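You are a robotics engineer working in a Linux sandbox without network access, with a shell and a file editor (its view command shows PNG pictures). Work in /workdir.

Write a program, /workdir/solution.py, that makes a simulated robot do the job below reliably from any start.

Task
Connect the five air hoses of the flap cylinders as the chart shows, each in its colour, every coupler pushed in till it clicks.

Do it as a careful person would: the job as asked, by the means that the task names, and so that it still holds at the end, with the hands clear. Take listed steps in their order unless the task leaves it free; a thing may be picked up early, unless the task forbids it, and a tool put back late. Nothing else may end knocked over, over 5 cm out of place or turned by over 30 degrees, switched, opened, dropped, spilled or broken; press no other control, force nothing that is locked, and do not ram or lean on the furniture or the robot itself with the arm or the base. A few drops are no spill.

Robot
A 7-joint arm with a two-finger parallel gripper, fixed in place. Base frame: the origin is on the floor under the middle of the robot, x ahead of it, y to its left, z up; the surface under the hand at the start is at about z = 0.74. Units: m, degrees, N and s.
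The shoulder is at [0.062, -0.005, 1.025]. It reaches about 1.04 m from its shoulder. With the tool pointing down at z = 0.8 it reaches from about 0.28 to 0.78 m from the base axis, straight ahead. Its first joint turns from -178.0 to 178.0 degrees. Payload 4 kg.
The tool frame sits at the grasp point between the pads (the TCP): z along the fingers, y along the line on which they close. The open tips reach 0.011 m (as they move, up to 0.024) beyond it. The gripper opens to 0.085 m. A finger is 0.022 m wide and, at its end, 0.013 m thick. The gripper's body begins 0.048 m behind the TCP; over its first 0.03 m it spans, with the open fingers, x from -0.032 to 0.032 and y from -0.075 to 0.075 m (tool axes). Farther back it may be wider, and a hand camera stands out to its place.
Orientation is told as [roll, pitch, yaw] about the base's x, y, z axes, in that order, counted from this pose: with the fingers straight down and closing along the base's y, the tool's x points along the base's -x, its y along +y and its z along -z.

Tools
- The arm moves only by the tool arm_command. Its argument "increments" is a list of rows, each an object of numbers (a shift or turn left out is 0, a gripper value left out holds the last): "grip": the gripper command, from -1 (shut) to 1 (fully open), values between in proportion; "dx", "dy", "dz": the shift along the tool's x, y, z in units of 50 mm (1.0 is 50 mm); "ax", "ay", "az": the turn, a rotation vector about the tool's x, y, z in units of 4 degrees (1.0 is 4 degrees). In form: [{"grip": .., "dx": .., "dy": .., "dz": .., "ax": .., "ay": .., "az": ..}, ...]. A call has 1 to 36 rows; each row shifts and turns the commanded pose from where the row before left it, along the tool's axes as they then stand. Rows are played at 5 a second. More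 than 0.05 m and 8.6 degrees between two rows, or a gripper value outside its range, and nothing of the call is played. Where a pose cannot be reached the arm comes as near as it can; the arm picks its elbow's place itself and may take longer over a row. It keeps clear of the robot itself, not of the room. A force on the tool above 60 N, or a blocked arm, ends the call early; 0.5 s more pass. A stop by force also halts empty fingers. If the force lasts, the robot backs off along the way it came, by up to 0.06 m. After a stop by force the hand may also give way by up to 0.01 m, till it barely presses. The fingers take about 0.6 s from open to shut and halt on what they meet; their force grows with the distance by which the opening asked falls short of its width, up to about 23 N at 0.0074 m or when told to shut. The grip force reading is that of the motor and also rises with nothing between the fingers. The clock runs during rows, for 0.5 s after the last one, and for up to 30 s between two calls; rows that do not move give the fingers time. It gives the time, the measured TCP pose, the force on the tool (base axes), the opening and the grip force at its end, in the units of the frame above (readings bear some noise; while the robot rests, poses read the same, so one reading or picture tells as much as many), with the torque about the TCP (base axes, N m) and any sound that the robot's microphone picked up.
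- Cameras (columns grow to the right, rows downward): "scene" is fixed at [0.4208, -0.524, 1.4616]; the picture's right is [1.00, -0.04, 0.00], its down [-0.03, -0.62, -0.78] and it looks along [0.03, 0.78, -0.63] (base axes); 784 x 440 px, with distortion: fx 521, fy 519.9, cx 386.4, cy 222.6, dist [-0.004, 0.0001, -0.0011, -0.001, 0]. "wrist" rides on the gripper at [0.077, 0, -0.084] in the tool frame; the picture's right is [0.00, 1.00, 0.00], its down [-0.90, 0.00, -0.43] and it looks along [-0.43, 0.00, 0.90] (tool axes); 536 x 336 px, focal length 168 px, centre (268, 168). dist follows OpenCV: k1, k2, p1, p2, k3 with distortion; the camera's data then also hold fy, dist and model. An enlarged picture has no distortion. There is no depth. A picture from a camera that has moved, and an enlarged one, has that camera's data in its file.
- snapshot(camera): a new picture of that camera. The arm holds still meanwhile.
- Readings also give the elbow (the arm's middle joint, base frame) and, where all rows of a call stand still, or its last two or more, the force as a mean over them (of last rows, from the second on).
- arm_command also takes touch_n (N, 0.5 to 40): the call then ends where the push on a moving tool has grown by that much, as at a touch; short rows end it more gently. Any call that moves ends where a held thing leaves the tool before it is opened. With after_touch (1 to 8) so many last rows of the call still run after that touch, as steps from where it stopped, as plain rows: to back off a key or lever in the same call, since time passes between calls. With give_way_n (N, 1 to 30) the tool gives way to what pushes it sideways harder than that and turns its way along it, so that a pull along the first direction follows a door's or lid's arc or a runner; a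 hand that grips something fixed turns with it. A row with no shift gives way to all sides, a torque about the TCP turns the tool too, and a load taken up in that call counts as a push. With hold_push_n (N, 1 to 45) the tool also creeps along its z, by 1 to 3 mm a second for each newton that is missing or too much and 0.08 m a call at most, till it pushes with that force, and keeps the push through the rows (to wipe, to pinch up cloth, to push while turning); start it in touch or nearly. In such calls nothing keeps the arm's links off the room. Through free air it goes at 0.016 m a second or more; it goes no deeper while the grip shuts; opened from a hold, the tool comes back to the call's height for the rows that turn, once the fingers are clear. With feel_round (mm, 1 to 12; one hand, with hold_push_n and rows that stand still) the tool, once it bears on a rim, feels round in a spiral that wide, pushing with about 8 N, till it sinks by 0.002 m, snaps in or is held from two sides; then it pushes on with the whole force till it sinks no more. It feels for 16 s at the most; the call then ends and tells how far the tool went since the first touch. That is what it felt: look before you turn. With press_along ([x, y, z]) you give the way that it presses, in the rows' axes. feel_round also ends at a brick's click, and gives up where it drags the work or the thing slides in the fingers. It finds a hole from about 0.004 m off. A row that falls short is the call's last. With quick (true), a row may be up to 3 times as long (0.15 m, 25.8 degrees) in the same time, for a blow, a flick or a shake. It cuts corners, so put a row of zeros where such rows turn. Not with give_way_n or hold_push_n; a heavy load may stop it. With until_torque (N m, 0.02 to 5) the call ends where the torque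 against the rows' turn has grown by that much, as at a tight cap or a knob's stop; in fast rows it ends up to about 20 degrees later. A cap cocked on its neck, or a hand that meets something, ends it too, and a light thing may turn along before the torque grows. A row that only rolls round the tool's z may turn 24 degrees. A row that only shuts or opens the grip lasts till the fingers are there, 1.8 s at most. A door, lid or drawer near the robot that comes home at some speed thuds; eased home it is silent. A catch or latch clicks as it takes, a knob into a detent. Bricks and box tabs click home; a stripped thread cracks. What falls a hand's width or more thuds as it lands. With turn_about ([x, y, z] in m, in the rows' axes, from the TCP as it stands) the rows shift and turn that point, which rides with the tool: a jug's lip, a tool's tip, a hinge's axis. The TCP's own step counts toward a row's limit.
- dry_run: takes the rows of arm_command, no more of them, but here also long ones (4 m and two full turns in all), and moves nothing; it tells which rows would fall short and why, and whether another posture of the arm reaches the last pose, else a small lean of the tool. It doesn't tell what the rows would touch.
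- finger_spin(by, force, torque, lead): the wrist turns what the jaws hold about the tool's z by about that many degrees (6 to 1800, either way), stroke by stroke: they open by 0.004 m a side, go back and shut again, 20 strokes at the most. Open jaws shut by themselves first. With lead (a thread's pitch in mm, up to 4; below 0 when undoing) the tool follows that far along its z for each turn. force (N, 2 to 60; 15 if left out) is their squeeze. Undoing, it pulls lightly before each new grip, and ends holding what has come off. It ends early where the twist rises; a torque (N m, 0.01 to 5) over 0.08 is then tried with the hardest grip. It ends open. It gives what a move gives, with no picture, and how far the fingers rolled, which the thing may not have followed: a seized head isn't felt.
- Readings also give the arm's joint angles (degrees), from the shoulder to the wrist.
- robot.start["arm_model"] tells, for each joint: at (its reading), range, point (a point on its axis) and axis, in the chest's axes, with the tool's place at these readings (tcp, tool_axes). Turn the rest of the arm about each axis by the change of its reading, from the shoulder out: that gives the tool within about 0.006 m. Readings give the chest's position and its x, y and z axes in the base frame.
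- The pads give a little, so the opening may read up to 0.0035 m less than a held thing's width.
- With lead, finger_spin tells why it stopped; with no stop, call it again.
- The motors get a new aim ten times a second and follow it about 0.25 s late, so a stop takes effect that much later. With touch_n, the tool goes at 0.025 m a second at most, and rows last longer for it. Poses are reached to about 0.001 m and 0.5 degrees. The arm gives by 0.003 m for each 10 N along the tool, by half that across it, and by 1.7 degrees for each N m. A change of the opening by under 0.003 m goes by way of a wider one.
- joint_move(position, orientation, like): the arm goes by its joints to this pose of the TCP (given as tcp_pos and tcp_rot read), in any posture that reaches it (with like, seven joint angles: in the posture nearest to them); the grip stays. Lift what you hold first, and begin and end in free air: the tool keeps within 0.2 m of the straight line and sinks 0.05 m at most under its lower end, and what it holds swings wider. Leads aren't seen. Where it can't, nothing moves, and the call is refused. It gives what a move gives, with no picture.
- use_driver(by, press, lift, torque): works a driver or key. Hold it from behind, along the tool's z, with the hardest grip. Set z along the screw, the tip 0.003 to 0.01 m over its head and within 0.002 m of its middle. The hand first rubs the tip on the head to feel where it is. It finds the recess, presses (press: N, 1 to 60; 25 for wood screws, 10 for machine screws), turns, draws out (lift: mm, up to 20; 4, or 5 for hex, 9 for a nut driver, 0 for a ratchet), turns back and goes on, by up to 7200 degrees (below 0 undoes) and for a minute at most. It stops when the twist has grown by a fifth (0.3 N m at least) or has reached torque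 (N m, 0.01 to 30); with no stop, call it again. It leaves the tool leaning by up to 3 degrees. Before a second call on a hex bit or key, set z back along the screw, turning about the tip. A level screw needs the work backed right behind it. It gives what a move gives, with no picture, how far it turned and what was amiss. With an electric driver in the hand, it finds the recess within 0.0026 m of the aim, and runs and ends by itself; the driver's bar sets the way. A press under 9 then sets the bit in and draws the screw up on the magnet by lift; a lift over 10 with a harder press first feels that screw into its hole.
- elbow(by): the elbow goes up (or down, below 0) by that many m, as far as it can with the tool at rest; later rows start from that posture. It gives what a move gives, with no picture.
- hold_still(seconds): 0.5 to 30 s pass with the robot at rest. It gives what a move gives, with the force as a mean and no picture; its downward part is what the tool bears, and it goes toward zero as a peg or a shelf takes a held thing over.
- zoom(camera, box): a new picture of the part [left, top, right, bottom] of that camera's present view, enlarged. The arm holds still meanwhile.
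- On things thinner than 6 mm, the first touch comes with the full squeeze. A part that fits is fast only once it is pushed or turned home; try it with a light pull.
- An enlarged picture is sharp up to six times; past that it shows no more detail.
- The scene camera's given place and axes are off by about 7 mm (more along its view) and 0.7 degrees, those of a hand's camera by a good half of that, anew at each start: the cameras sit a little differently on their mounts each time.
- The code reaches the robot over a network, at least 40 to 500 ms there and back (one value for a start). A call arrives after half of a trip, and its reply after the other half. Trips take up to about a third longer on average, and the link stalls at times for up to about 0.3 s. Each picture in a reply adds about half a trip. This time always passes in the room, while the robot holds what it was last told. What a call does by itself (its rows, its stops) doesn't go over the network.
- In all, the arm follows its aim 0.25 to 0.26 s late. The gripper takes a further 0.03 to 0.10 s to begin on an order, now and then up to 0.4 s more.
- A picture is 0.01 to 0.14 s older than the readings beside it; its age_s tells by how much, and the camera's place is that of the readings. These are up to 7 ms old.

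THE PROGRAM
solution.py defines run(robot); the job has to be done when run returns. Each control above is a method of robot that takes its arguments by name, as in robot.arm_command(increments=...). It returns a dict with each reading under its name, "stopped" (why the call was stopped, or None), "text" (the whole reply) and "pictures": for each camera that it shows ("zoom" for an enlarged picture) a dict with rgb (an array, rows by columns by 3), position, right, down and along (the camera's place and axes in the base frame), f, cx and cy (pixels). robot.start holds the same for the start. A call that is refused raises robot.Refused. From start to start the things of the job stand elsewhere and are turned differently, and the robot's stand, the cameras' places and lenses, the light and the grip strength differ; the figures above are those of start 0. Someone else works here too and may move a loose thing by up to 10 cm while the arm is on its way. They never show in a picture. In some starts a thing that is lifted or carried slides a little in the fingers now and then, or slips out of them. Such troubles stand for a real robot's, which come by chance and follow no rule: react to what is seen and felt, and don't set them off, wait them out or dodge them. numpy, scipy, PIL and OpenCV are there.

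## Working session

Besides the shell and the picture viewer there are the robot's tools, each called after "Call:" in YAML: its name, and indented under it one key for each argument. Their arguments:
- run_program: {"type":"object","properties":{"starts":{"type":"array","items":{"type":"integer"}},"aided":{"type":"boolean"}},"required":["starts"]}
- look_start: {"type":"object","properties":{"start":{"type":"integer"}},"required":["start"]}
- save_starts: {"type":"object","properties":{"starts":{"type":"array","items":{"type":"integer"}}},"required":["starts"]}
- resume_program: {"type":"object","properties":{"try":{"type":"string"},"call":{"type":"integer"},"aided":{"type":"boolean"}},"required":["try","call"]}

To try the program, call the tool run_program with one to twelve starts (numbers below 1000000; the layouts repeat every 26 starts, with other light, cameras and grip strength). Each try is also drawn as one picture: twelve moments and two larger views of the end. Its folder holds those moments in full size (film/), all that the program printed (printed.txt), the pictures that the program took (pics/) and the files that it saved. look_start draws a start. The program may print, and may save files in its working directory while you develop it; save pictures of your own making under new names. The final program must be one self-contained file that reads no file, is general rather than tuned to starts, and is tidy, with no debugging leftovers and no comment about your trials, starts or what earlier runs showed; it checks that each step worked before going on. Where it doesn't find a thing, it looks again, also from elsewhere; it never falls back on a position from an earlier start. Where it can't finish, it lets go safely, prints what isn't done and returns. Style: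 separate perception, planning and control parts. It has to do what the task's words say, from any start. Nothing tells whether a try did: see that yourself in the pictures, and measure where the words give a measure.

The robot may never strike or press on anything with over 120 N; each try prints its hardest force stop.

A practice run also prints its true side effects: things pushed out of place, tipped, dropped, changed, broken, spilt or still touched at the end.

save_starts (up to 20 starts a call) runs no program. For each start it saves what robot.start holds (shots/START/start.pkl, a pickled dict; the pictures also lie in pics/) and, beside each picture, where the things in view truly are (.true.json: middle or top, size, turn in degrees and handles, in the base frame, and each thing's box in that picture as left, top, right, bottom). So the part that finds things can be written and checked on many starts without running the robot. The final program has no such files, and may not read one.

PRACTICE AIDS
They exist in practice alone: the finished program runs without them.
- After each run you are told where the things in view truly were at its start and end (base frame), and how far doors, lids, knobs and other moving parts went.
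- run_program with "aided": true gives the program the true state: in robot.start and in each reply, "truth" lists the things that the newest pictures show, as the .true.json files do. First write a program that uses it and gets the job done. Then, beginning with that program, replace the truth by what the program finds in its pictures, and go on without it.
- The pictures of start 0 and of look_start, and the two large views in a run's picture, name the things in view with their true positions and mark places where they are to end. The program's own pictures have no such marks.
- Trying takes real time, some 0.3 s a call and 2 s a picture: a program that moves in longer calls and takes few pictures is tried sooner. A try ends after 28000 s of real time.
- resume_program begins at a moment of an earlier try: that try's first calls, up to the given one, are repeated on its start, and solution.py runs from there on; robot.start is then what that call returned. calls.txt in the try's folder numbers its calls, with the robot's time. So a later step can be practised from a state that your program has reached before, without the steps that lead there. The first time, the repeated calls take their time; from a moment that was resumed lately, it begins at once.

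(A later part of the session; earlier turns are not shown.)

```bash
cd /workdir && cat dev/src/40_room.py dev/src/45_joints.py dev/src/50_path.py
```

```text
# ======================================================================================
# Planning: room and reach
# ======================================================================================

@lru_cache
def hand_boxes(opening):
    """The hand as boxes in the tool frame; the first two are the fingers."""
    half = opening / 2
    pairs = [((-0.011, half, -0.013), (0.011, half + 0.013, PAD_END - 0.013 * (opening / FULL_OPENING) ** 4)),
             ((-0.0135, half, -0.036), (0.0135, half + 0.034, -0.018)),
             ((-0.0195, 0.004, -0.08), (0.0195, half + 0.012, -0.022)),
             ((-0.0135, 0.03, -0.051), (0.0135, 0.048 + 0.65 * half, -0.034)),
             ((-0.0135, 0.03, -0.088), (0.0135, 0.066 + 0.2 * half, -0.051))]
    mirrored = [box for low, high in pairs
                for box in ((low, high), ((low[0], -high[1], low[2]), (high[0], -low[1], high[2])))]
    return np.array([*mirrored,
                     ((-0.032, -0.04, -0.075), (0.032, 0.04, -0.048)),      # palm
                     ((-0.0375, -0.0375, -0.14), (0.0375, 0.0375, -0.07)),  # body
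                     ((-0.045, -0.045, -0.33), (0.045, 0.045, -0.14)),      # wrist
                     ((-0.06, -0.02, -0.125), (-0.036, 0.02, -0.085)),      # plug box
                     ((0.036, -0.014, -0.12), (0.095, 0.014, -0.083)),      # camera
                     ((0.035, -0.045, -0.17), (0.075, 0.045, -0.135))])     # vision module


@lru_cache
def hand_points(opening):
    """Points on the fingers, and points on the rest of the hand."""
    def surface(low, high):
        spacing = 0.012 if high[2] > -0.04 else 0.02 if high[2] > -0.14 else 0.045
        grid = np.array(list(product(*(np.linspace(a, b, int((b - a) / spacing) + 2) for a, b in zip(low, high)))))
        return grid[np.any((grid == low) | (grid == high), axis=1)]

    parts = [surface(*box) for box in hand_boxes(opening)]
    return np.vstack(parts[:2]), np.vstack(parts[2:])


@dataclass
class Room:
    """The gaps that a pose leaves: fingers and the rest of the hand, to fixed and to loose things."""
    fingers_fixed: float
    hand_fixed: float
    fingers_loose: float
    hand_loose: float

    @property
    def fixed(self):
        return min(self.fingers_fixed, self.hand_fixed)

    @property
    def loose(self):
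        return min(self.fingers_loose, self.hand_loose)


class Obstacles:
    """The rig with its plugged couplers, which the hand must miss, and the hoses, which it should."""

    def __init__(self, bench, without=None):
        along = np.linspace(CONE_BACK + 0.005, TIP - 0.005, 8)
        hoses = [hose for hose in bench.hoses if hose is not without]
        self.rig = bench.rig
        self.seats = np.array([self.rig.seated(port, None).at(along) for port in bench.plugged]).reshape(-1, 3)
        lines = [np.vstack([hose.line, (hose.line[1:] + hose.line[:-1]) / 2]) for hose in hoses]
        couplers = [coupler.at(along) for hose in hoses for coupler in hose.loose if coupler is not without]
        self.loose = np.vstack([np.zeros((0, 3)), *lines, *couplers])
        self.radii = np.repeat([HOSE_RADIUS, SLEEVE_RADIUS], [sum(map(len, lines)), sum(map(len, couplers))])

    def room(self, pose, opening, held=None):
        opening = round(opening, 3)
        fingers, hand = hand_points(opening)
        if held is not None:
            fingers = np.vstack([fingers, held.at(np.array([0.0, NUT_FACE, TIP + NIPPLE_RADIUS]))])
        near = distance(self.loose, pose.to_base([0.0, 0.0, -0.1])) < 0.2
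        fixed, loose = [], []
        for points, boxes in ((fingers, hand_boxes(opening)[:2]), (hand, hand_boxes(opening)[2:])):
            points = pose.to_base(points)
            low = points[points[:, 2] < points[:, 2].min() + 0.09]
            fixed.append(min(self.rig.clearance(low).min(), self.rig.chart_clearance(points).min(),
                             box_distance(pose.to_tool(self.seats), boxes).min(initial=1.0) - SLEEVE_RADIUS))
            loose.append((box_distance(pose.to_tool(self.loose[near]), boxes) - self.radii[near]).min(initial=1.0))
        return Room(*fixed, *loose)


def crowding(gap, wanted):
    """Nothing where a gap is as wide as wanted, 1 where it is closed."""
    return np.maximum(1.0 - gap / wanted, 0.0) ** 2


def bearing_of(pose):
    return azimuth_of(pose.wrist() - SHOULDER)


def winding_of(pose, near=180.0):
    """The tool's yaw against the arm's plane; the last joint's range ends at about 0 and 360."""
    return near + wrapped(pose.yaw_and_swing()[0] - bearing_of(pose) - near)


def overwound(winding):
    return max(abs(winding - 180.0) - 160.0, 0.0) / 40.0


def mast_gap(*points):
    """The level distance of the mast from the line through the points."""
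    return distance(np.linspace(points[:-1], points[1:], 12)[..., :2], MAST).min()


def strain(pose):
    """How near the arm is to its limits at a pose: 0 with room to spare, 1 or more out of reach."""
    to_wrist = pose.wrist() - SHOULDER
    span, way = np.linalg.norm(to_wrist), unit(to_wrist)
    along = (UPPER_ARM ** 2 - FOREARM ** 2 + span ** 2) / (2 * span)
    elbow = along * way + np.sqrt(max(UPPER_ARM ** 2 - along ** 2, 0.0)) * unit(UP - way * way[2])
    bend = angle_between(to_wrist - elbow, pose.axes[:, 2])
    return max((0.34 - span) / 0.045, (span - 0.67) / 0.055, (bend - 100.0) / 17.0,
               (0.14 - distance(pose.wrist()[:2], MAST)) / 0.04, 0.0)


def clear_of_shoulder(pose):
    """The pose, raised and moved outward where the wrist would come too near the shoulder."""
    to_wrist = pose.wrist() - SHOULDER
    way = unit(unit(to_wrist) * [1, 1, 0] + UP)
    lacking = 0.315 ** 2 - to_wrist @ to_wrist
    return pose if lacking <= 0 else pose.shifted(way * (np.sqrt((to_wrist @ way) ** 2 + lacking) - to_wrist @ way))


def raised_posture(bearing, roll=0.0):
    """The joints for the hand pointing down from high up."""
    return np.array([bearing, 10.0, 0.0, 85.0, 0.0, 80.0, roll])


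class Linkage:
    """The arm's joints, and where they put the tool."""

    def __init__(self, start):
        model = start["arm_model"]
        chest = Pose(np.array(start["chest position"]), np.array(start["chest axes"]).T)
        self.at, self.limits = np.array(model["at"]), np.array(model["range"]).T
        self.points, self.axes = chest.to_base(model["point"]), unit(model["axis"] @ chest.axes.T)
        self.tool = Pose.read(start)

    def chain(self, joints):
        """The tool's pose, and a point on each joint's axis with that axis."""
        link, points, axes = Pose(np.zeros(3), np.eye(3)), [], []
        for point, axis, rotation in zip(self.points, self.axes, turn(self.axes * (joints - self.at)[:, None])):
            points.append(link.to_base(point))
            axes.append(link.axes @ axis)
            link = Pose(link.to_base(point - rotation @ point), link.axes @ rotation)
        return Pose(link.to_base(self.tool.place), link.axes @ self.tool.axes), points, axes

    def place(self, joints):
        """The tool's pose, and its shift and spin for a radian of each joint."""
        pose, points, axes = self.chain(joints)
        return pose, np.vstack([np.cross(axes, pose.place - points).T, np.transpose(axes)])

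    def reach(self, joints, goal, free=1.0):
        """The joints after the least motion of the free ones to a pose, or None."""
        for _ in range(20):
            pose, rates = self.place(joints)
            error = np.concatenate([goal.place - pose.place, Rotation.from_matrix(goal.axes @ pose.axes.T).as_rotvec()])
            if np.linalg.norm(error) < 0.002:
                return joints
            rates = rates * free
            step = np.degrees(rates.T @ np.linalg.solve(rates @ rates.T + 1e-4 * np.eye(6), error))
            joints = joints + step / max(np.abs(step).max() / 25.0, 1.0)
        return None

    def posture(self, pose, swivel=0.0):
        """The joints for a pose with the elbow up, or swivelled by so much; None where it is out of reach."""
        seed = np.array([bearing_of(pose), 20.0, swivel, 90.0, 0.0, 70.0, winding_of(pose) - 180.0])
        joints = self.reach(seed, pose, np.arange(7) != 2)
        if joints is None or self.awkwardness(wrapped(joints)[None]) == np.inf:
            return None
        shoulder, elbow, wrist = self.chain(joints)[1][1::2]
        clear = min(distance([elbow[:2], wrist[:2]], MAST)) > 0.105 and mast_gap(shoulder, elbow, wrist, pose.place) > 0.07
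        return wrapped(joints) if clear else None

    def awkwardness(self, track):
        """How near a row of postures comes to the joints' ends and the mast, and how fast it swings the joints."""
        margins = np.minimum(track - self.limits[0], self.limits[1] - track).min(axis=0)
        if margins.min() < 2.0:
            return np.inf
        fastest = np.abs(np.diff(track, axis=0)).max(initial=0.0)
        sideways = np.abs(track[:, 2]).max()
        gap = min(mast_gap(*points[1::2], pose.place) for pose, points, _ in map(self.chain, track[::2]))
        return (3 * crowding(margins, np.array([25, 20, 25, 8, 30, 12, 30])).sum()
                + (fastest / 35.0) ** 2 + (sideways / 110.0) ** 4 + 1.5 * crowding(gap - 0.055, 0.045))

    def rehearse(self, poses):
        """The best posture from which to go through the poses, with its awkwardness."""
        options = [(np.inf, None)]
        for swivel in (0.0, 35.0, -35.0):
            track = [self.posture(poses[0], swivel)]
            for pose in poses[1:]:
                if track[-1] is not None:
                    track.append(self.reach(track[-1], pose))
            if track[-1] is not None:
                options.append((self.awkwardness(np.array(track)) + abs(swivel) / 350.0, track[0]))
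            if options[-1][0] < 0.3:
                break
        return min(options, key=lambda option: option[0])


# ======================================================================================
# Planning: paths
# ======================================================================================

def path(start, goal, yaw_turn=0.0, step=0.04, turn_step=8.0):
    """Poses, one a row, that ease from start to goal, turning by about so much round the vertical."""
    (yaw, swing), (goal_yaw, goal_swing) = start.yaw_and_swing(), goal.yaw_and_swing()
    yaw_turn += wrapped(goal_yaw - yaw - yaw_turn)

    def at(share):
        return Pose.compose(start.place + share * (goal.place - start.place),
                            yaw + share * yaw_turn, swing + share * (goal_swing - swing))

    axes = Rotation.from_matrix([at(share).axes for share in np.linspace(0.0, 1.0, 13)])
    fastest_turn = 12 * np.degrees((axes[:-1].inv() * axes[1:]).magnitude().max())
    rows = max(distance(goal.place, start.place) / step, fastest_turn / turn_step)
    count = int(np.ceil(rows)) + 1 if rows > 1 else 1
    speeds = np.minimum(np.minimum(np.arange(1, count + 1), np.arange(count, 0, -1)), 2)
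    return [at(share) for share in np.cumsum(speeds) / speeds.sum()]


def path_through(*stops, step=0.02):
    return [pose for start, goal in zip(stops, stops[1:]) for pose in path(start, goal, step=step)]


def carrying_route(obstacles, start, goal, yaw_turn, held):
    """A path that rises, crosses and sinks, as low as the things on the bench allow; None if there is none."""
    speed, opening = {"step": 0.025, "turn_step": 6.0}, 2 * SLEEVE_RADIUS
    ends = [obstacles.room(pose, opening, held) for pose in (start, goal)]
    fixed_gap = min(0.02, *(0.7 * room.fixed - 0.001 for room in ends))
    loose_gap = min(0.02, *(room.loose - 0.004 for room in ends))
    lowest, found = min(start.place[2], goal.place[2]), []
    for height in np.arange(lowest, max(obstacles.rig.origin[2] + 0.16, lowest) + 0.001, 0.035):
        first, second = (pose.shifted(max(height - pose.place[2], 0.0) * UP) for pose in (start, goal))
        crossing = [clear_of_shoulder(pose) for pose in path(first, second, yaw_turn, **speed)]
        poses = ((path(start, first, **speed) if height > start.place[2] else []) + crossing
                 + (path(crossing[-1], goal, **speed) if distance(crossing[-1].place, goal.place) > 1e-6 else []))
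        rooms = [obstacles.room(pose, opening, held) for pose in poses]
        if min(room.fixed for room in rooms) >= fixed_gap:
            lacking = sum(max(loose_gap - room.loose, 0.0) for room in rooms)
            if lacking == 0:
                return poses
            found.append((lacking + 0.05 * height, poses))
    return min(found, key=lambda f: f[0])[1] if found else None


def retreat(pose):
    """Poses in which the hand draws back along its fingers, trailing behind the wrist, till it is high up."""
    goal = np.append(SHOULDER[:2] + 0.4 * level(bearing_of(pose))[:2], SAFE_HEIGHT + WRIST_BEHIND_TCP + 0.05)
    poses = [pose]
    for step in np.minimum(0.01 + 0.004 * np.arange(30), 0.035):
        if pose.place[2] >= SAFE_HEIGHT:
            break
        way = unit(unit(goal - pose.wrist()) - ramp(step, 0.04, 0.015) * 1.5 * pose.axes[:, 2])
        wrist = clear_of_shoulder(pose.shifted(step * way)).wrist()
        fingers = unit(pose.place - wrist)
        pose = Pose(wrist + WRIST_BEHIND_TCP * fingers, turn_onto(pose.axes[:, 2], fingers) @ pose.axes)
        poses.append(pose)
    return poses


def approach(pose, winding):
    """Poses that come down from high up to a pose at which the hand is wound by about so much."""
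    poses = retreat(pose)[::-1]
    winding = winding_of(poses[0], winding)
    unwound = poses[0].turned(np.clip(winding, 35.0, 325.0) - winding)
    return [unwound, *path(unwound, poses[0]), *poses[1:]]


# ======================================================================================
# Planning: where to look from
# ======================================================================================

def looking_pose(rig, target, slant, yaw, span, above_axis=18.0):
    """The tool's pose at which the camera sees the target clear of the fingers.

    The line of sight slants from straight down toward the rig's back and right; the yaw is against the rig.
    """
    sight = turn(slant[0] * rig.right - slant[1] * rig.back) @ -UP
    axes = Pose.compose(np.zeros(3), rig.yaw + 90.0 + yaw, np.zeros(3)).axes
    axes = turn_onto(axes @ CAMERA_AXES @ turn([above_axis, 0.0, 0.0])[:, 2], sight) @ axes
    return clear_of_shoulder(Pose(target - span * sight - axes @ CAMERA_PLACE, axes))


def viewpoints(linkage, rig, target, slants, span, yaw=180.0, lowest=SAFE_HEIGHT, above_axis=18.0):
    """Postures from which a place is seen along about the given lines of sight."""
    def tour(change):
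        poses = [looking_pose(rig, target, np.add(slant, change[:2]), yaw + change[2], span, above_axis)
                 for slant in slants]
        return [pose.shifted(pose.axes[:, 2] * max(lowest - pose.place[2], 0.0) / pose.axes[2, 2]) for pose in poses]

    def cost(change):
        return np.sum((np.array(change) / 25.0) ** 2) + sum(
            8 * strain(pose) ** 2 + 8 * overwound(winding_of(pose))
            + 3 * crowding(distance(pose.wrist()[:2], SHOULDER[:2]), 0.2)
            + 12 * crowding(mast_gap(SHOULDER, pose.wrist(), pose.place) - 0.08, 0.05) for pose in tour(change))

    best = []
    for change in sorted(product((0, -10, 10, -20, 20), (0, -12, 12, -24, 24), (0, -20, 20)), key=cost)[:40]:
        best = max(best, [joints for joints in map(linkage.posture, tour(change)) if joints is not None], key=len)
        if len(best) == len(slants):
            break
    return best
```

```bash
cd /workdir && cat dev/src/55_grasp.py
```

```text
# ======================================================================================
# Planning: grasps
# ======================================================================================

LEANS = (38.0, 45.0, 52.0)
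ROLLS = (0, 4, -4, 9, -9, 18, -18, 32, -32, 48, -48, 65, -65, 85, -85, 110, -110, 135, -135, 160, -160)
TOE_PLACE = 0.0065       # how far along the coupler the pads reach
STAND_OFF = 0.04


@dataclass
class Grasp:
    """A way to take a coupler: the fingers lean toward its tip, and the camera is on the tip's side."""
    coupler: Coupler
    lean: float
    side: np.ndarray
    opening: float
    pose: Pose
    cost: float

    @property
    def held(self):
        return self.coupler.in_tool(self.pose)

    def backed(self, span):
        """The pose that far back on the way in."""
        return self.pose.shifted(-span * unit(self.side + self.lean / 150.0 * self.coupler.axis - 0.4 * UP))


def grasp_of(coupler, lean, side, obstacles, least_depth=0.0038):
    """The deepest grasp from one side with the opening that fits best, or None."""
    side = unit(side - (side @ coupler.axis) * coupler.axis)
    sine, cosine = np.sin(np.radians(lean)), np.cos(np.radians(lean))
    x, z = cosine * coupler.axis - sine * side, cosine * side + sine * coupler.axis
    axes = np.column_stack([x, np.cross(z, x), z])
    if z[2] > -0.3:
        return None

    def pose_at(depth):
        heel = coupler.at(TOE_PLACE - 2 * PAD_HALF_WIDTH * cosine) + depth * side
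        return Pose(heel - axes @ [-PAD_HALF_WIDTH, 0.0, PAD_END], axes)

    if strain(pose_at(0.007)) > 1:
        return None
    best = None
    for opening, narrowness in ((0.032, 0.0), (0.024, 0.3), (0.019, 1.0)):
        fingers, depths = hand_points(opening)[0], np.arange(0.011, least_depth, -0.0004)
        tips = pose_at(0.0).to_base(fingers[fingers[:, 2] > 0.01])
        free = obstacles.rig.clearance(tips + depths[:, None, None] * side).min(axis=1) > 0.0003
        if not free.any():
            continue
        depth = depths[free.argmax()]
        grasp = Grasp(coupler, lean, side, opening, pose_at(depth), 0.0)
        rooms = [obstacles.room(grasp.backed(span), opening) for span in (0.0, 0.012, 0.026, STAND_OFF)]
        fingers_fixed, hand_fixed, fingers_loose, hand_loose = np.min([astuple(room) for room in rooms], axis=0)
        if fingers_fixed < 0.0002 or hand_fixed < 0.002 or fingers_loose < -0.002 or hand_loose < -0.012:
            continue
        grasp.cost = (narrowness + 2 * crowding(depth, 0.009) + 2 * crowding(hand_fixed, 0.012)
                      + 1.5 * crowding(fingers_loose, 0.004) + 0.7 * crowding(hand_loose, 0.01)
                      + strain(grasp.pose) ** 2)
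        best = grasp if best is None or grasp.cost < best.cost else best
        if fingers_loose > 0.004 and depth > 0.006 and hand_fixed > 0.008:
            break
    return best


def grasps_of(coupler, obstacles, leans=LEANS, rolls=ROLLS, side=None, least_depth=0.0038):
    """The grasps that have room, rolled round the coupler from a side, or from above."""
    side = unit(coupler.axis[2] * coupler.axis - UP + [1e-4, 0.0, 0.0]) if side is None else side
    grasps = [grasp_of(coupler, lean, turn(roll * coupler.axis) @ side, obstacles, least_depth)
              for lean, roll in product(leans, rolls)]
    return [grasp for grasp in grasps if grasp is not None]


def adapted(grasp, seen, obstacles):
    """The best grasp like a planned one for the coupler as it is seen from near by, or None."""
    side = turn_onto(grasp.coupler.axis, seen.axis) @ grasp.side
    options = grasps_of(seen, obstacles, grasp.lean + np.array([0, -4, 4]), (0, 4, -4, 8, -8, 14, -14), side)
    return min(options, default=None, key=lambda option: option.cost + ((option.lean - grasp.lean) / 8.0) ** 2
               + (angle_between(option.side, side) / 25.0) ** 2)


def side_look(grasp, obstacles):
    """A pose before the stand-off from which the coupler is seen from another side."""
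    poses = [clear_of_shoulder(grasp.backed(STAND_OFF + 0.02).shifted(rise * UP + aside * grasp.pose.axes[:, 1]))
             for rise in (0.03, 0.06) for aside in (0.07, -0.07)]

    def cost(pose):
        rooms = [obstacles.room(step, grasp.opening) for step in [pose, *path(pose, grasp.backed(STAND_OFF), step=0.02)]]
        return strain(pose) + max(4 * crowding(room.fixed, 0.02) + crowding(room.loose, 0.015) for room in rooms)

    return min(poses, key=cost)


def lifted(grasp, rig):
    """The pose in which a thing that was just taken is clear of the blocks."""
    start = grasp.backed(0.01)
    return clear_of_shoulder(start.shifted(max(rig.origin[2] + 0.055 - grasp.coupler.middle[2], 0.02) * UP))


# ======================================================================================
# Planning: plugging a coupler in
# ======================================================================================

RELEASE_OPENING = 0.026
GATE_AHEAD, GATE_ABOVE = 0.05, 0.03
ARCH_SPAN = 0.24         # how far from an upright coupler the hose's other end comes to stand


def upright_pose(held, heading, tip):
    """The tool's pose at which the held coupler points straight down with its tip at a place."""
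    side = unit(np.cross(held.axis, [0.0, 1.0, 0.0]))
    in_tool = np.column_stack([held.axis, side, np.cross(held.axis, side)])
    axes = np.column_stack([-UP, level(heading), np.cross(-UP, level(heading))]) @ in_tool.T
    return Pose(tip - axes @ held.at(TIP), axes)


@dataclass
class Seating:
    """The poses in which a held coupler is brought before a port, over it and home."""
    port: str
    heading: float
    gate: Pose
    hover: Pose
    home: Pose
    cost: float = 0.0


def seating_of(held, port, heading, obstacles):
    """The seating with the fingers pointing along a heading, or None where there is no room for it."""
    mouth = obstacles.rig.port(port)
    gate, hover, home = (upright_pose(held, heading, mouth + offset) for offset in (
        GATE_ABOVE * UP - GATE_AHEAD * level(heading), 0.012 * UP, (SEATED_HEIGHT - TIP) * UP))
    if strain(home) > 0.9:
        return None
    gate = clear_of_shoulder(gate)
    rooms = [obstacles.room(pose, RELEASE_OPENING) for pose in (home, hover, gate)]
    hand_fixed = min(room.hand_fixed for room in rooms)
    if hand_fixed < 0.004 or min(room.fingers_fixed for room in rooms) < 0.001:
        return None
    return Seating(port, heading, gate, hover, home,
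                   2 * crowding(hand_fixed, 0.018) + 0.4 * crowding(min(room.loose for room in rooms), 0.012)
                   + strain(home) ** 2 + (wrapped(heading - obstacles.rig.yaw - 90.0) / 75.0) ** 2)


def far_end(hose, near_end):
    """Where the hose's other end is, as far as that is known."""
    if hose.traced:
        return max(hose.line[[0, -1]], key=lambda end: distance(end, near_end))
    return hose.line[-1] + (HOSE_LENGTH - TRACE_STEP * len(hose.line)) * unit((hose.line[-1] - near_end) * [1, 1, 0])


def trailed(end, stops, chord):
    """Where a hose's loose end comes to lie when the other is carried through the stops, about a chord away."""
    for start, goal in zip(stops, stops[1:]):
        for place in np.linspace(start, goal, 12):
            away = (end - place) * [1, 1, 0]
            span = np.linalg.norm(away)
            end = end + unit(away) * (np.clip(span, chord - 0.02, chord + 0.02) - span)
    return end


def lies_under(hose, hoses):
    """Whether another loose hose lies across this one."""
    for other in hoses:
        if other is not hose and not other.ports:
            gaps = hose.line[:, None] - other.line
            if np.any((np.linalg.norm(gaps[..., :2], axis=-1) < 0.006) & (gaps[..., 2] < -0.003)):
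                return True
    return False


def overhangs(hose, rig):
    """Whether the hose hangs over the bench's edge."""
    return rig.to_rig(hose.line)[:, 2].min() < BENCH_Z - 0.015


def gap_on_bench(points, obstacles):
    """The level distance of points from the nearest hose or coupler that lies low."""
    low = obstacles.loose[obstacles.rig.to_rig(obstacles.loose)[:, 2] < 0.0]
    return distance(points[..., None, :2], low[:, :2]).min(axis=-1, initial=1.0)


def trailing_cost(end, port, other_port, obstacles):
    """How badly a hose's loose end would stand for being plugged in next."""
    rig = obstacles.rig
    wanted = azimuth_of(np.sign(PORTS[other_port][0] - PORTS[port][0]) * rig.right - 0.7 * rig.back)
    return ((wrapped(azimuth_of(end - rig.port(port)) - wanted) / 45.0) ** 2 + 6.0 * (port == "AIR")
            + 4.0 * ramp(rig.to_rig(end)[1], -0.06, -0.02) + crowding(gap_on_bench(end, obstacles), 0.035))


@dataclass
class Plugging:
    """How one coupler gets into one port: the hand's winding at the grasp, and its turn on the way."""
    link: Link
    hose: Hose
    grasp: Grasp
    seating: Seating
    winding: float
    yaw_turn: float
    cost: float

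    def carry(self, bench, start, held, seating):
        """The way from a lifted pose to over the port, or None."""
        poses = carrying_route(Obstacles(bench, self.hose), start, seating.gate, self.yaw_turn, held)
        return poses and poses + path(seating.gate, seating.hover, step=0.015)

    def poses(self, bench):
        """The first pose near the coupler and all after it, or None."""
        grasp, seating = self.grasp, self.seating
        look, up = side_look(grasp, Obstacles(bench, grasp.coupler)), lifted(grasp, bench.rig)
        carry = self.carry(bench, up, grasp.held, seating)
        return carry and [look, *path_through(look, grasp.backed(STAND_OFF), grasp.pose, up), *carry,
                          *retreat(seating.home)[:5]]

    def resembles(self, other):
        return (self.grasp.coupler is other.grasp.coupler and self.seating.port == other.seating.port
                and abs(self.winding - other.winding) < 20 and abs(self.seating.heading - other.seating.heading) < 15)


def pluggings(link, hose, bench):
    """All ways to plug a loose coupler of the hose into an open port of the link."""
    rig, others, plans = bench.rig, Obstacles(bench, hose), []
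    for coupler in hose.loose:
        grasps, end = grasps_of(coupler, Obstacles(bench, coupler)), far_end(hose, coupler.middle)
        for port, other_port in (link.ports, link.ports[::-1]):
            if port in bench.plugged or not grasps:
                continue
            mouth, new_end = rig.port(port), end
            cost = 2.5 * sum(distance(place, coupler.middle) < 0.015 for place in bench.mishaps)
            if not hose.ports:
                new_end = trailed(end, [coupler.middle, mouth - GATE_AHEAD * rig.back, mouth], ARCH_SPAN)
                cost += (trailing_cost(new_end, port, other_port, others) + distance(coupler.middle, mouth) / 0.3
                         + lies_under(hose, bench.hoses))
            trailing, new_trailing = azimuth_of(end - coupler.middle), azimuth_of(new_end - mouth)
            seatings = {}
            for grasp in grasps:
                if grasp.lean not in seatings:
                    found = (seating_of(grasp.held, port, rig.yaw + 90.0 + off, others) for off in range(-90, 91, 10))
                    seatings[grasp.lean] = [seating for seating in found if seating is not None]
                before = wrapped(grasp.pose.yaw_and_swing()[0] - trailing)
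                for seating in seatings[grasp.lean]:
                    after = wrapped(seating.heading - new_trailing)
                    yaw_turn = after - before + wrapped(new_trailing - trailing)
                    change = yaw_turn - wrapped(bearing_of(seating.home) - bearing_of(grasp.pose))
                    winding = winding_of(grasp.pose, 180.0 - change / 2)
                    wound = max(overwound(winding), overwound(winding + change))
                    if max(abs(before), abs(after)) <= 130 and wound < 1.5:
                        plans.append(Plugging(link, hose, grasp, seating, winding, yaw_turn, (
                            cost + grasp.cost + seating.cost + wound ** 2 + 0.2 * ((grasp.lean - 45.0) / 7.0) ** 2
                            + 0.3 * ((after - before) / 90.0) ** 2 + ((abs(after) - 70.0) / 45.0) ** 2)))
    return plans


# ======================================================================================
# Planning: laying a hose's end out in the open
# ======================================================================================

def leashed(pose, grasp, hose):
    """The pose, drawn toward the port of a pinched hose where that would be taut."""
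    if not hose.ports:
        return pose
    root, pinch = hose.line[0], grasp.coupler.middle
    leash = max(0.8 * TRACE_STEP * distance(hose.line, pinch).argmin(), distance(pinch, root))
    away = pose.to_base(grasp.held.middle) - root
    return pose.shifted(unit(away) * min(leash - np.linalg.norm(away), 0.0))


@dataclass
class Shifting:
    """How a hose is pinched near an end, and the pose in which it is let go."""
    hose: Hose
    grasp: Grasp
    width: float
    goal: Pose
    winding: float
    yaw_turn: float
    cost: float

    def carry(self, bench):
        """The way from the pinch to over the goal."""
        dragged = self.hose.line[-8:] if self.hose.ports else self.hose.line
        over_plate = bench.rig.to_rig(dragged)[:, 1].max() > -0.03
        height = max(self.grasp.pose.place[2], self.goal.place[2]) + (0.09 if over_plate else 0.045)
        first, second = (clear_of_shoulder(pose.shifted((height - pose.place[2]) * UP))
                         for pose in (self.grasp.pose, self.goal))
        poses = (path(self.grasp.pose, first, step=0.015) + path(first, second, self.yaw_turn, 0.02, 6.0)
                 + path(second, self.goal.shifted(0.02 * UP), step=0.015))
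        return [leashed(pose, self.grasp, self.hose) for pose in poses]

    def poses(self, bench):
        """The first pose near the hose and all after it, or None."""
        first, carry = self.grasp.backed(STAND_OFF), self.carry(bench)
        obstacles = Obstacles(bench)
        if min(obstacles.room(pose, self.width).fixed for pose in carry) < 0.0:
            return None
        return [first, *path_through(first, self.grasp.pose), *carry, self.goal]

    def resembles(self, other):
        return distance(self.grasp.pose.place, other.grasp.pose.place) < 0.02 and abs(self.winding - other.winding) < 25


def open_place(hose, line, bench):
    """The best place on the bench for the first end of the hose's line: its cost, the place and the hose's turn."""
    rig, others, end, places = bench.rig, Obstacles(bench, hose), line[0], []
    tail = rig.port(hose.ports[0]) if hose.ports else far_end(hose, end)
    grid = plane_grid(rig.to_base([0.0, 0.0, BENCH_Z]), rig.right, rig.back,
                      np.arange(-0.42, 0.421, 0.02), np.arange(-0.205, -0.099, 0.015)).reshape(-1, 3)
    for place in grid[(distance(grid[:, :2], end[:2]) > 0.03) & (distance(grid[:, :2], end[:2]) < 0.5)]:
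        new_tail = tail if hose.ports else trailed(tail, [end, place], HOSE_LENGTH - 0.01)
        way = unit((place - new_tail) * [1, 1, 0])
        yaw_turn = wrapped(azimuth_of(way) - azimuth_of(end - tail))
        stretch = place + np.outer([-0.06, -0.03, 0.0, 0.025, 0.05], way)
        cost = ((distance(place[:2], end[:2]) / 0.25) ** 2 + ((rig.to_rig(place)[1] + 0.15) / 0.08) ** 2
                + 5 * crowding(gap_on_bench(stretch, others) + [0.02, 0.01, 0, 0, 0.005], 0.04).max()
                + (yaw_turn / 90.0) ** 2 + 4 * ramp(rig.to_rig(stretch[2:])[:, 1].max(), -0.1, -0.06))
        if hose.ports:
            cost += ((distance(place[:2], tail[:2]) - ARCH_SPAN + 0.01) / 0.015) ** 2
        else:
            u, v, _ = rig.to_rig(np.linspace(place, new_tail - 0.04 * way, 12)).T
            pushed = max((new_tail - tail) @ unit(tail - end), 0.0)
            cost += (3 * np.mean((v > PLATE[2]) & (np.abs(u) < PLATE[1])) + 2 * (way @ rig.back) ** 2
                     + 20 * np.mean((v < BENCH_FRONT) | (np.abs(u) > BENCH_SIDE)) + (pushed / 0.06) ** 2)
        places.append((cost, place, yaw_turn))
    return min(places, key=lambda p: p[0], default=None)


def pinches_near(hose, line, bench):
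    """Ways to pinch the hose near the first end of its line: the grasp, the width that it holds and a cost."""
    pinches = [(grasp, 2 * SLEEVE_RADIUS, 0.0) for coupler in hose.loose if distance(coupler.middle, line[0]) < 0.05
               for axis in (coupler.axis, -coupler.axis)
               for grasp in grasps_of(replace(coupler, middle=coupler.at(-0.006), axis=axis),
                                      Obstacles(bench, coupler), (0.0, 20.0), ROLLS[:7], least_depth=0.0013)]
    for k in range(3, min(len(line) - 14, 30) if hose.ports else min(len(line) - 2, 22), 2):
        if bench.rig.to_rig(line[k])[2] < 0.15:
            pinches += [(grasp, 2 * HOSE_RADIUS, (k / 14.0) ** 2) for axis in np.outer([1, -1], unit(line[k - 2] - line[k + 2]))
                        for grasp in grasps_of(Coupler(hose.colour, line[k], axis), Obstacles(bench),
                                               (0.0, 25.0, 45.0), (0, 18, -18), least_depth=0.0013)]
    return pinches


def shiftings(hose, bench):
    """All ways to lay a loose end of the hose where there is room to take its coupler."""
    floor, plans = bench.rig.origin[2] + BENCH_Z, []
    lines = [hose.line[::-1]] if hose.ports else [hose.line, hose.line[::-1]] if hose.traced else [hose.line]
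    for line in lines:
        if len(line) > 6 and (best := open_place(hose, line, bench)):
            cost, place, yaw_turn = best
            for grasp, width, remoteness in pinches_near(hose, line, bench):
                goal = Pose(place + turn(yaw_turn * UP) @ (grasp.pose.place - line[0]), grasp.pose.turned(yaw_turn).axes)
                rise = floor + 0.002 - goal.to_base(hand_points(0.032)[0])[:, 2].min()
                goal = leashed(goal.shifted((max(rise, 0.03) if hose.ports else rise) * UP), grasp, hose)
                winding = winding_of(grasp.pose, 180.0 - yaw_turn / 2)
                failures = sum(distance(mishap, grasp.coupler.middle) < 0.012 for mishap in bench.mishaps)
                plans.append(Shifting(hose, grasp, width, goal, winding, yaw_turn, (
                    cost + grasp.cost + remoteness + 1.5 * failures + strain(goal) ** 2
                    + 2 * max(overwound(winding), overwound(winding + yaw_turn)))))
    return plans


# ======================================================================================
# Planning: what to do next
# ======================================================================================

@dataclass
class Errand:
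    """A plan that the arm's joints allow: the posture to begin in, the way down and the poses after it."""
    plan: object
    posture: np.ndarray
    way_down: list
    onward: list
    cost: float


def errands(plans, bench, linkage):
    """The best of the plans that the arm's joints allow, from the cheapest on."""
    tried, found = [], []
    for plan in sorted(plans, key=lambda p: p.cost):
        if len(tried) == 25 or len(found) > 2 and plan.cost > min(errand.cost for errand in found):
            break
        if any(map(plan.resembles, tried)):
            continue
        tried.append(plan)
        if poses := plan.poses(bench):
            way_down, obstacles = approach(poses[0], plan.winding), Obstacles(bench)
            rooms = [obstacles.room(pose, plan.grasp.opening) for pose in way_down]
            awkwardness, posture = linkage.rehearse(way_down + poses[1:])
            if posture is not None and awkwardness < np.inf and min(room.fixed for room in rooms) > 0.004:
                found.append(Errand(plan, posture, way_down, poses[1:],
                                    plan.cost + awkwardness + 0.5 * max(crowding(room.loose, 0.01) for room in rooms)))
    return sorted(found, key=lambda errand: errand.cost)


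def next_links(links, bench):
    """The links to work on now: a half-done one, else the one at the back, else those of one side."""
    for wanted in (bench.done_ends, lambda link: "AIR" in link.ports, lambda link: link.middle < 0):
        if any(map(wanted, links)):
            return list(filter(wanted, links))
    return links


def hose_for(link, hoses, bench, anywhere):
    """The hose that hangs in a port of the link, else the nearest free one of its colour on its side; or None."""
    def place(hose):
        return bench.rig.to_rig(hose.line)[:, 0].mean()

    return min((hose for hose in hoses if hose.colour == link.colour and hose.ports == bench.done_ends(link)
                and (hose.ports or anywhere or np.sign(link.middle) * place(hose) > -0.03)),
               key=lambda hose: abs(place(hose) - link.middle) + 0.1 * (not hose.whole), default=None)
```

```bash
cd /workdir && cat dev/src/60_arm.py dev/src/65_scout.py dev/src/70_hand.py dev/src/80_job.py
```

```text
# ======================================================================================
# Control: the arm
# ======================================================================================

class Setback(Exception):
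    """A step didn't work and may be tried anew."""


def rows_along(start, poses, split=True):
    """The rows of arm_command that lead from a pose through the given ones."""
    rows = []
    for pose in poses:
        spin = Rotation.from_matrix(start.axes.T @ pose.axes).as_rotvec(degrees=True)
        count = 1 + int(max(distance(start.place, pose.place) / 0.049, np.linalg.norm(spin) / 8.5)) * split
        for k in range(count):
            shift = start.to_tool(pose.place) @ turn(spin * k / count)
            values = np.concatenate([shift / 0.05, spin / 4.0]) / count
            rows.append(dict(zip(("dx", "dy", "dz", "ax", "ay", "az"), map(float, values))))
        start = pose
    return rows


class Arm:
    """Moves the robot, takes its pictures and keeps its last readings and what it has heard."""

    def __init__(self, robot):
        self.robot, self.linkage = robot, Linkage(robot.start)
        self.mount, self.tint = np.zeros(6), None
        self.clicks = self.pops = 0
        self.reply = robot.start

    def call(self, control, **arguments):
        reply = getattr(self.robot, control)(**arguments)
        heard = " ".join(line for line in reply["text"].splitlines() if line.startswith("heard"))
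        self.clicks += heard.count("snap") + heard.count("click")
        self.pops += heard.count("pop")
        if "tcp_pos" in reply:
            self.reply = reply
        return reply

    @property
    def pose(self):
        return Pose.read(self.reply)

    @property
    def opening(self):
        return self.reply["opening"]

    @property
    def force(self):
        return np.array(self.reply["force"])

    def holds(self, width):
        return abs(self.opening - width + 0.0005) < 0.003

    def set_opening(self, width):
        self.call("arm_command", increments=[{"grip": float(np.clip(2 * width / FULL_OPENING - 1, -1.0, 1.0))}])

    def play(self, poses, **options):
        """Goes through the poses, one a row. Tells whether it got to the last."""
        rows = rows_along(self.pose, poses) + [{}]
        for first in range(0, len(rows), 36):
            reply = self.call("arm_command", increments=rows[first:first + 36], **options)
            if reply["stopped"] or "out of reach" in reply["text"]:
                return False
        return True

    def go(self, goal, step=0.02, turn_step=6.0):
        return self.play(path(self.pose, goal, step=step, turn_step=turn_step))

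    def align(self, point, goal, within):
        """Shifts the hand till the readings put a point of the tool frame at a goal near by."""
        for gain in (0.8, 0.6, 0.6):
            lacking = goal - self.pose.to_base(point)
            if np.linalg.norm(lacking * [1, 1, 0.4]) > within:
                self.play([self.pose.shifted(gain * lacking)])

    def creep(self, shift, force, step=0.002):
        """Goes straight by a shift. Tells whether a push of that force stopped it."""
        count = int(np.ceil(np.linalg.norm(shift) / step))
        self.play([self.pose.shifted(shift * k / count) for k in range(1, count + 1)], touch_n=force)
        return bool(self.reply["stopped"])

    def can_follow(self, poses):
        """Whether the arm can go through the poses from where it is."""
        picked = [poses[k] for k in np.unique(np.linspace(0, len(poses) - 1, 36).round().astype(int))]
        try:
            return "short" not in self.call("dry_run", increments=rows_along(self.pose, picked, split=False))["text"]
        except self.robot.Refused:
            return False

    def withdraw(self):
        """Draws the hand back from the things and up."""
        if self.pose.place[2] < SAFE_HEIGHT - 0.01:
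            self.play(retreat(self.pose)[1:])
        for _ in range(2):
            if self.pose.place[2] < SAFE_HEIGHT - 0.01:
                self.go(clear_of_shoulder(self.pose.shifted((SAFE_HEIGHT - self.pose.place[2]) * UP)))

    def move_joints(self, posture):
        goal = self.linkage.place(posture)[0]
        angles = Rotation.from_matrix(goal.axes @ TOOL_DOWN).as_euler("xyz", degrees=True)
        try:
            return not self.call("joint_move", position=goal.place.tolist(), orientation=angles.tolist(),
                                 like=posture.tolist())["stopped"]
        except self.robot.Refused:
            return False

    def swing_to(self, posture):
        """Goes into a posture in free air; where there is no way, it sets out anew from above the bench."""
        if self.move_joints(posture):
            return True
        joints = self.reply["joint angles"]
        above = raised_posture(30.0, (joints[6] + posture[6]) / 2)
        if not self.move_joints(above):
            self.go(Pose.compose(self.linkage.place(above)[0].place, self.pose.yaw_and_swing()[0], np.zeros(3)), 0.04, 8.0)
        return self.move_joints(posture)

    def look(self, point, zoom):
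        """A picture of the wrist camera, enlarged around a point."""
        right, down, along = (self.pose.axes @ CAMERA_AXES).T
        camera = View({**self.robot.start["pictures"]["wrist"], "position": self.pose.to_base(CAMERA_PLACE),
                       "right": right, "down": down, "along": along}, self.mount)
        size = np.array([camera.width, camera.height])
        half = np.ceil(size / zoom / 2)
        middle = np.clip(camera.project(point).round(), half, size - half)
        box = [int(k) for k in (*(middle - half), *(middle + half))]
        return View(self.call("zoom", camera="wrist", box=box)["pictures"]["zoom"], self.mount, self.tint)

    def views_of(self, rig, target, slants, span, zoom, **options):
        """Pictures of a place in the rig's frame along several lines of sight."""
        target = rig.to_base(target)
        postures = viewpoints(self.linkage, rig, target, slants, span, **options)
        return [self.look(target, zoom) for posture in postures if self.swing_to(posture)]


# ======================================================================================
# Control: looking about
# ======================================================================================

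# For measuring the rig: where to look (u, v), with which yaw and at which slant.
RIG_LOOKS = ((-0.19, 0.03, -35, 35), (-0.19, 0.03, -90, 0), (0.0, 0.0, 180, 0),
             (0.2, 0.0, 90, 0), (0.2, 0.0, 10, 35), (0.0, 0.0, 45, 35))
SURVEY_SLANTS = (((16, 20), (16, -20), (-16, 0)), ((30, 0), (0, -22), (0, 22)))


def rough_rigs(arm):
    """Rough poses of the rig: from the first pictures, then from new ones with the arm elsewhere."""
    yield find_plate([View(arm.robot.start["pictures"]["scene"])], NOMINAL_BENCH_HEIGHT)
    for bearing in (40.0, 0.0, 75.0, -45.0):
        if arm.swing_to(raised_posture(bearing)):
            for camera in ("scene", "wrist"):
                yield find_plate([View(arm.call("snapshot", camera=camera)["pictures"][camera])], NOMINAL_BENCH_HEIGHT)


def find_rig(arm):
    """The rig, measured together with the wrist camera's mount and tint; or None."""
    for rough in filter(None, rough_rigs(arm)):
        views = [view for u, v, yaw, slant in RIG_LOOKS for view in arm.views_of(
            rough, [u, v, 0.0], [(slant, 0)], 0.28, 2.0, yaw=yaw, lowest=0.96, above_axis=12.0)]
        rig, mount, sightings = measure_rig(views, rough) if len(views) > 2 else (None, None, 0)
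        if sightings >= 15:
            arm.mount, arm.tint = mount, measure_tint(views)
            print(f"found the rig from {sightings} sightings of its ports")
            return rig
    return None


def find_links(arm, rig):
    """The links of the chart, or none; where they aren't clear, it looks again at what it saw of them."""
    u = 0.08
    for slant, zoom, elsewhere in (((45, 0), 1.6, -0.2), ((40, 10), 1.9, 0.3), ((52, -10), 1.4, 0.0), ((35, 0), 2.1, 0.0)):
        for view in arm.views_of(rig, [u, 0.2, 0.09], [slant], 0.5, zoom):
            lines = chart_lines(view, rig)
            if links := links_of(lines, rig):
                print("the chart shows: " + "; ".join(map(str, links)))
                return links
            u = np.mean([rig.to_rig(ends)[:, 0] for _, ends in lines]) if lines else elsewhere
    return []


def survey(arm, bench, place, slants):
    """Looks at a part of the bench and renews what is known of the hoses. Gives those that it saw."""
    views = arm.views_of(bench.rig, [*place, -0.01], slants, 0.44, 1.7)
    found = find_hoses(views, bench) if len(views) > 1 else []
    bench.hoses = found + [hose for hose in bench.hoses
                           if np.mean(sum(view.shows(view.project(hose.line)) for view in views) >= 2) < 0.3]
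    return found


def search(arm, bench, links):
    """The hose for each link that has one in sight. Looks again, also elsewhere, till one shows a loose coupler."""
    side, done = np.sign(links[0].middle), bench.done_ends(links[0])
    home = (0.4 * PORTS[done[0]][0] + 0.6 * links[0].middle, -0.08) if done else (0.21 * side, -0.12)
    looks = [(home, 0), (home, 1), ((0.36 * side, -0.22), 0), ((-0.21 * side, -0.12), 0), ((0.1 * side, -0.05), 1)]
    picks = {}
    for count, (place, slants) in enumerate(looks):
        for hose in picks.values():
            place = bench.rig.to_rig(hose.line[[0, -1]]).mean(axis=0)[:2]
        found = survey(arm, bench, place, SURVEY_SLANTS[slants])
        picks = {link: hose for link in links if (hose := hose_for(link, found, bench, anywhere=count > 2))}
        if any(hose.loose or slants and len(hose.line) > 30 for hose in picks.values()):
            break
    return picks


def inspect(arm, bench):
    """Looks at the plugged ports, and counts those as open again whose coupler isn't home."""
    for u in (-0.17, 0.17):
        views = arm.views_of(bench.rig, [u, 0.0, 0.02], ((15, 0), (35, 20), (35, -20)), 0.42, 2.4)
        for port in unseated(views, bench, suspect=arm.pops > 0):
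            print(f"the coupler in {port} has come out")
            del bench.plugged[port]
    arm.pops = 0


# ======================================================================================
# Control: handling couplers and hoses
# ======================================================================================

# Where the tip is set down, try by try: ahead of the port's middle and to its left.
ENTRY_OFFSETS = 0.001 * np.array([(0, 0), (0, 0), (1.3, 0), (-1.3, 0), (0, 1.2), (0, -1.2), (2.6, 0), (-2.6, 0)])


class Hand:
    """Carries out errands."""

    def __init__(self, arm, bench):
        self.arm, self.bench = arm, bench

    def begin(self, choices):
        """Comes down for the first of the errands that the arm can follow. Gives its plan, or None."""
        arm = self.arm
        for errand in choices[:4]:
            if arm.swing_to(errand.posture) and arm.can_follow(errand.way_down + errand.onward):
                arm.set_opening(errand.plan.grasp.opening)
                if not arm.play(errand.way_down):
                    raise Setback("the arm was stopped on its way down")
                return errand.plan
        return None

    def close_on(self, grasp, width):
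        """Goes in from the stand-off and shuts the fingers on a thing of that width."""
        arm = self.arm
        if abs(grasp.opening - arm.opening) > 0.003:
            arm.set_opening(grasp.opening)
        arm.go(grasp.backed(0.018), 0.012, 4.0)
        if not arm.creep(grasp.pose.place - arm.pose.place, 4.0, 0.004):
            arm.align(np.zeros(3), grasp.pose.place, 0.0008)
        if distance(arm.pose.place, grasp.pose.place) < 0.0035:
            arm.set_opening(0.0)
            if arm.holds(width):
                return
            arm.set_opening(grasp.opening)
        arm.go(grasp.backed(STAND_OFF), 0.015)
        raise Setback("the fingers didn't get hold")

    def sight(self, grasp):
        """The coupler as two close pictures show it, the second from the stand-off."""
        arm, coupler, rig = self.arm, grasp.coupler, self.bench.rig
        views = [arm.look(coupler.middle, 3.5)]
        arm.go(grasp.backed(STAND_OFF), 0.025)
        views.append(arm.look(coupler.middle, 4.0))
        seen = fit_coupler(views, coupler)
        if likeness_of(views, seen) < 0.75:
            near = [other for other in find_couplers(views, coupler.colour, rig)
                    if distance(other.middle, coupler.middle) < 0.015 and angle_between(other.axis, coupler.axis) < 35]
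            if not near:
                raise Setback("the coupler isn't where it was seen")
            seen = near[0]
        return settled(seen, rig, 0.0015)

    def see_held(self, held, floor=0.0):
        """The coupler in the tool frame as a new picture shows it, if that is clear; None if it has slipped out."""
        if not self.arm.holds(2 * SLEEVE_RADIUS):
            return None
        view = self.arm.look(self.arm.pose.to_base(held.middle), 4.7)
        fit = fit_held(view, held.in_base(view.tool()), floor)
        return held if fit is None else fit.in_tool(view.tool())

    def tip_depth(self, held, port):
        return self.bench.rig.port(port)[2] - self.arm.pose.to_base(held.at(TIP))[2]

    def push(self, way, forces):
        """Pushes down by a way, with rising force, and eases what presses sideways. Tells whether it clicked."""
        arm, clicks, goal = self.arm, self.arm.clicks, self.arm.pose.place[2] - way
        for force in forces:
            give = max(force - arm.force[2], 2.0) / ARM_STIFFNESS
            ease = arm.force * [1, 1, 0] / SIDE_STIFFNESS * (np.linalg.norm(arm.force[:2]) > 4.0)
            arm.creep(ease - (max(arm.pose.place[2] - goal, 0.0) + give) * UP, 30.0)
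            if arm.clicks > clicks:
                return True
        return False

    def push_from_behind(self, held, port):
        """For a coupler that slides in the pads: grips the hose behind it and pushes against its cone."""
        arm = self.arm
        lacking, cone = TIP - SEATED_HEIGHT - self.tip_depth(held, port), arm.pose.to_base(held.at(CONE_BACK))
        arm.set_opening(0.022)
        arm.go(arm.pose.shifted((cone[2] - arm.pose.to_base([PAD_HALF_WIDTH, 0.0, PAD_END])[2] + 0.001) * UP), 0.008)
        arm.set_opening(0.0)
        return arm.holds(2 * HOSE_RADIUS) and self.push(max(lacking, 0.0), (20.0, 26.0, 30.0, 30.0))

    def insert(self, held, seating):
        """Sets the nipple into the port and pushes it home. Tells whether it clicked."""
        arm, port, mouth = self.arm, seating.port, self.bench.rig.port(seating.port)
        for ahead, aside in ENTRY_OFFSETS:
            held = self.see_held(held)
            if held is None or seating_of(held, port, seating.heading, Obstacles(self.bench)) is None:
                return False
            aim, clicks = mouth + ahead * level(seating.heading) + aside * level(seating.heading + 90.0), arm.clicks
            arm.go(upright_pose(held, seating.heading, aim + 0.004 * UP), 0.006, 3.0)
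            arm.align(held.at(TIP), aim + 0.0025 * UP, 0.0006)
            arm.creep((self.tip_depth(held, port) - 0.0065) * UP, 6.0, 0.0012)
            if self.tip_depth(held, port) > 0.0018:
                if arm.clicks > clicks or self.push(TIP - SEATED_HEIGHT - self.tip_depth(held, port), (16.0, 20.0, 24.0)):
                    return True
                slid = self.see_held(held, mouth[2] + 0.001) or held
                if slid is not held and self.tip_depth(slid, port) > 0.005:
                    return self.push_from_behind(slid, port)
            arm.go(arm.pose.shifted((max(self.tip_depth(held, port), 0.0) + 0.014) * UP), 0.006)
        return False

    def lay_back(self, way):
        """Takes what the fingers still hold back along the way that it came, and lowers it to the bench."""
        arm = self.arm
        if arm.opening > 0.002:
            nearest = int(np.argmin([distance(pose.place, arm.pose.place) for pose in way]))
            arm.play(path(arm.pose, way[nearest], step=0.015) + way[:nearest][::-1])
            arm.creep(-0.11 * UP, 3.0, 0.005)
        arm.set_opening(0.032)

    def plug(self, plan):
        """Takes the plan's coupler and plugs it in."""
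        arm, bench, port = self.arm, self.bench, plan.seating.port
        grasp = adapted(plan.grasp, self.sight(plan.grasp), Obstacles(bench, plan.grasp.coupler))
        if grasp is None:
            raise Setback("there is no room for the fingers")
        self.close_on(grasp, 2 * SLEEVE_RADIUS)
        held, up = grasp.coupler.in_tool(arm.pose), lifted(grasp, bench.rig)
        arm.go(up)
        held = self.see_held(held)
        seating = held and seating_of(held, port, plan.seating.heading, Obstacles(bench))
        carry = seating and plan.carry(bench, arm.pose, held, seating)
        if not (carry and arm.can_follow(carry)):
            self.lay_back([up])
            raise Setback("the coupler can't be brought to its port as it is held")
        if not (arm.play(carry) and self.insert(held, seating)):
            self.lay_back([up, *carry])
            raise Setback(f"the coupler didn't go into {port}")
        bench.plugged[port] = plan.link.colour
        arm.set_opening(RELEASE_OPENING)
        print(f"a {plan.link.colour} coupler clicked into {port}")

    def shift(self, plan):
        """Lays the end of the plan's hose out in the open."""
        arm = self.arm
        self.close_on(plan.grasp, plan.width)
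        carry = plan.carry(self.bench)
        arm.play(carry[:1])
        arm.play(carry[1:], touch_n=8.0)
        arm.creep(min(plan.goal.place[2] - arm.pose.place[2], -0.002) * UP, 3.0, 0.004)
        arm.set_opening(0.024)
        print(f"laid a {plan.hose.colour} hose out anew")

    def carry_out(self, choices):
        """Carries out the first of the errands that can be begun, and draws back. Tells whether there was one."""
        plan = None
        try:
            if plan := self.begin(choices):
                self.bench.mishaps.append(plan.grasp.coupler.middle)
                (self.plug if isinstance(plan, Plugging) else self.shift)(plan)
                self.bench.mishaps.pop()
        finally:
            if self.arm.opening < 0.016:
                self.arm.set_opening(RELEASE_OPENING)
            self.arm.withdraw()
        return plan is not None


# ======================================================================================
# Control: the job
# ======================================================================================

POOR_PLAN = 6.0          # the cost above which a hose is first laid out anew
TRIES = (6, 9, 10)       # how many steps may bring a link no further, round by round


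def step(arm, bench, links, patient):
    """Plugs in one coupler of one of the links or, where none can be taken well, lays a hose out anew."""
    picks = search(arm, bench, links)
    if not picks:
        raise Setback(f"can't find the {links[0]}")
    if patient:
        picks = {link: hose for link, hose in picks.items() if overhangs(hose, bench.rig)} or picks
    hand = Hand(arm, bench)
    ways = errands([plan for link, hose in picks.items() for plan in pluggings(link, hose, bench)], bench, arm.linkage)
    good = [errand for errand in ways if errand.cost < POOR_PLAN or not patient]
    if hand.carry_out(good):
        return
    if hand.carry_out(errands([plan for hose in picks.values() for plan in shiftings(hose, bench)], bench, arm.linkage)):
        return
    if not hand.carry_out(ways[len(good):]):
        raise Setback(f"no way to take the {links[0]}")


def open_links(links, bench):
    return [link for link in links if len(bench.done_ends(link)) < 2]


def connect(arm, bench, links):
    """Works on the links till all are seen to be done or the tries are used up."""
    def stage(link):
        return link, len(bench.done_ends(link))

    fruitless = Counter()
    for tries in TRIES:
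        while due := next_links([link for link in open_links(links, bench) if fruitless[stage(link)] < tries], bench):
            count, stages = len(bench.plugged), [stage(link) for link in due]
            try:
                step(arm, bench, due, patient=fruitless[stages[0]] % 4 < 3)
            except (Setback, arm.robot.Refused) as setback:
                print(setback)
            if arm.pops:
                inspect(arm, bench)
            if len(bench.plugged) <= count:
                fruitless.update(stages)
        inspect(arm, bench)
        if not open_links(links, bench):
            return


def run(robot):
    arm = Arm(robot)
    arm.withdraw()
    rig = find_rig(arm)
    links = find_links(arm, rig) if rig else []
    if not links:
        print(f"not done: no hose is connected, as the {'chart' if rig else 'rig'} wasn't made out")
        return
    bench = Bench(rig)
    connect(arm, bench, links)
    left = open_links(links, bench)
    print("not done: " + "; ".join(map(str, left)) if left else "done: all five hoses are connected")
```

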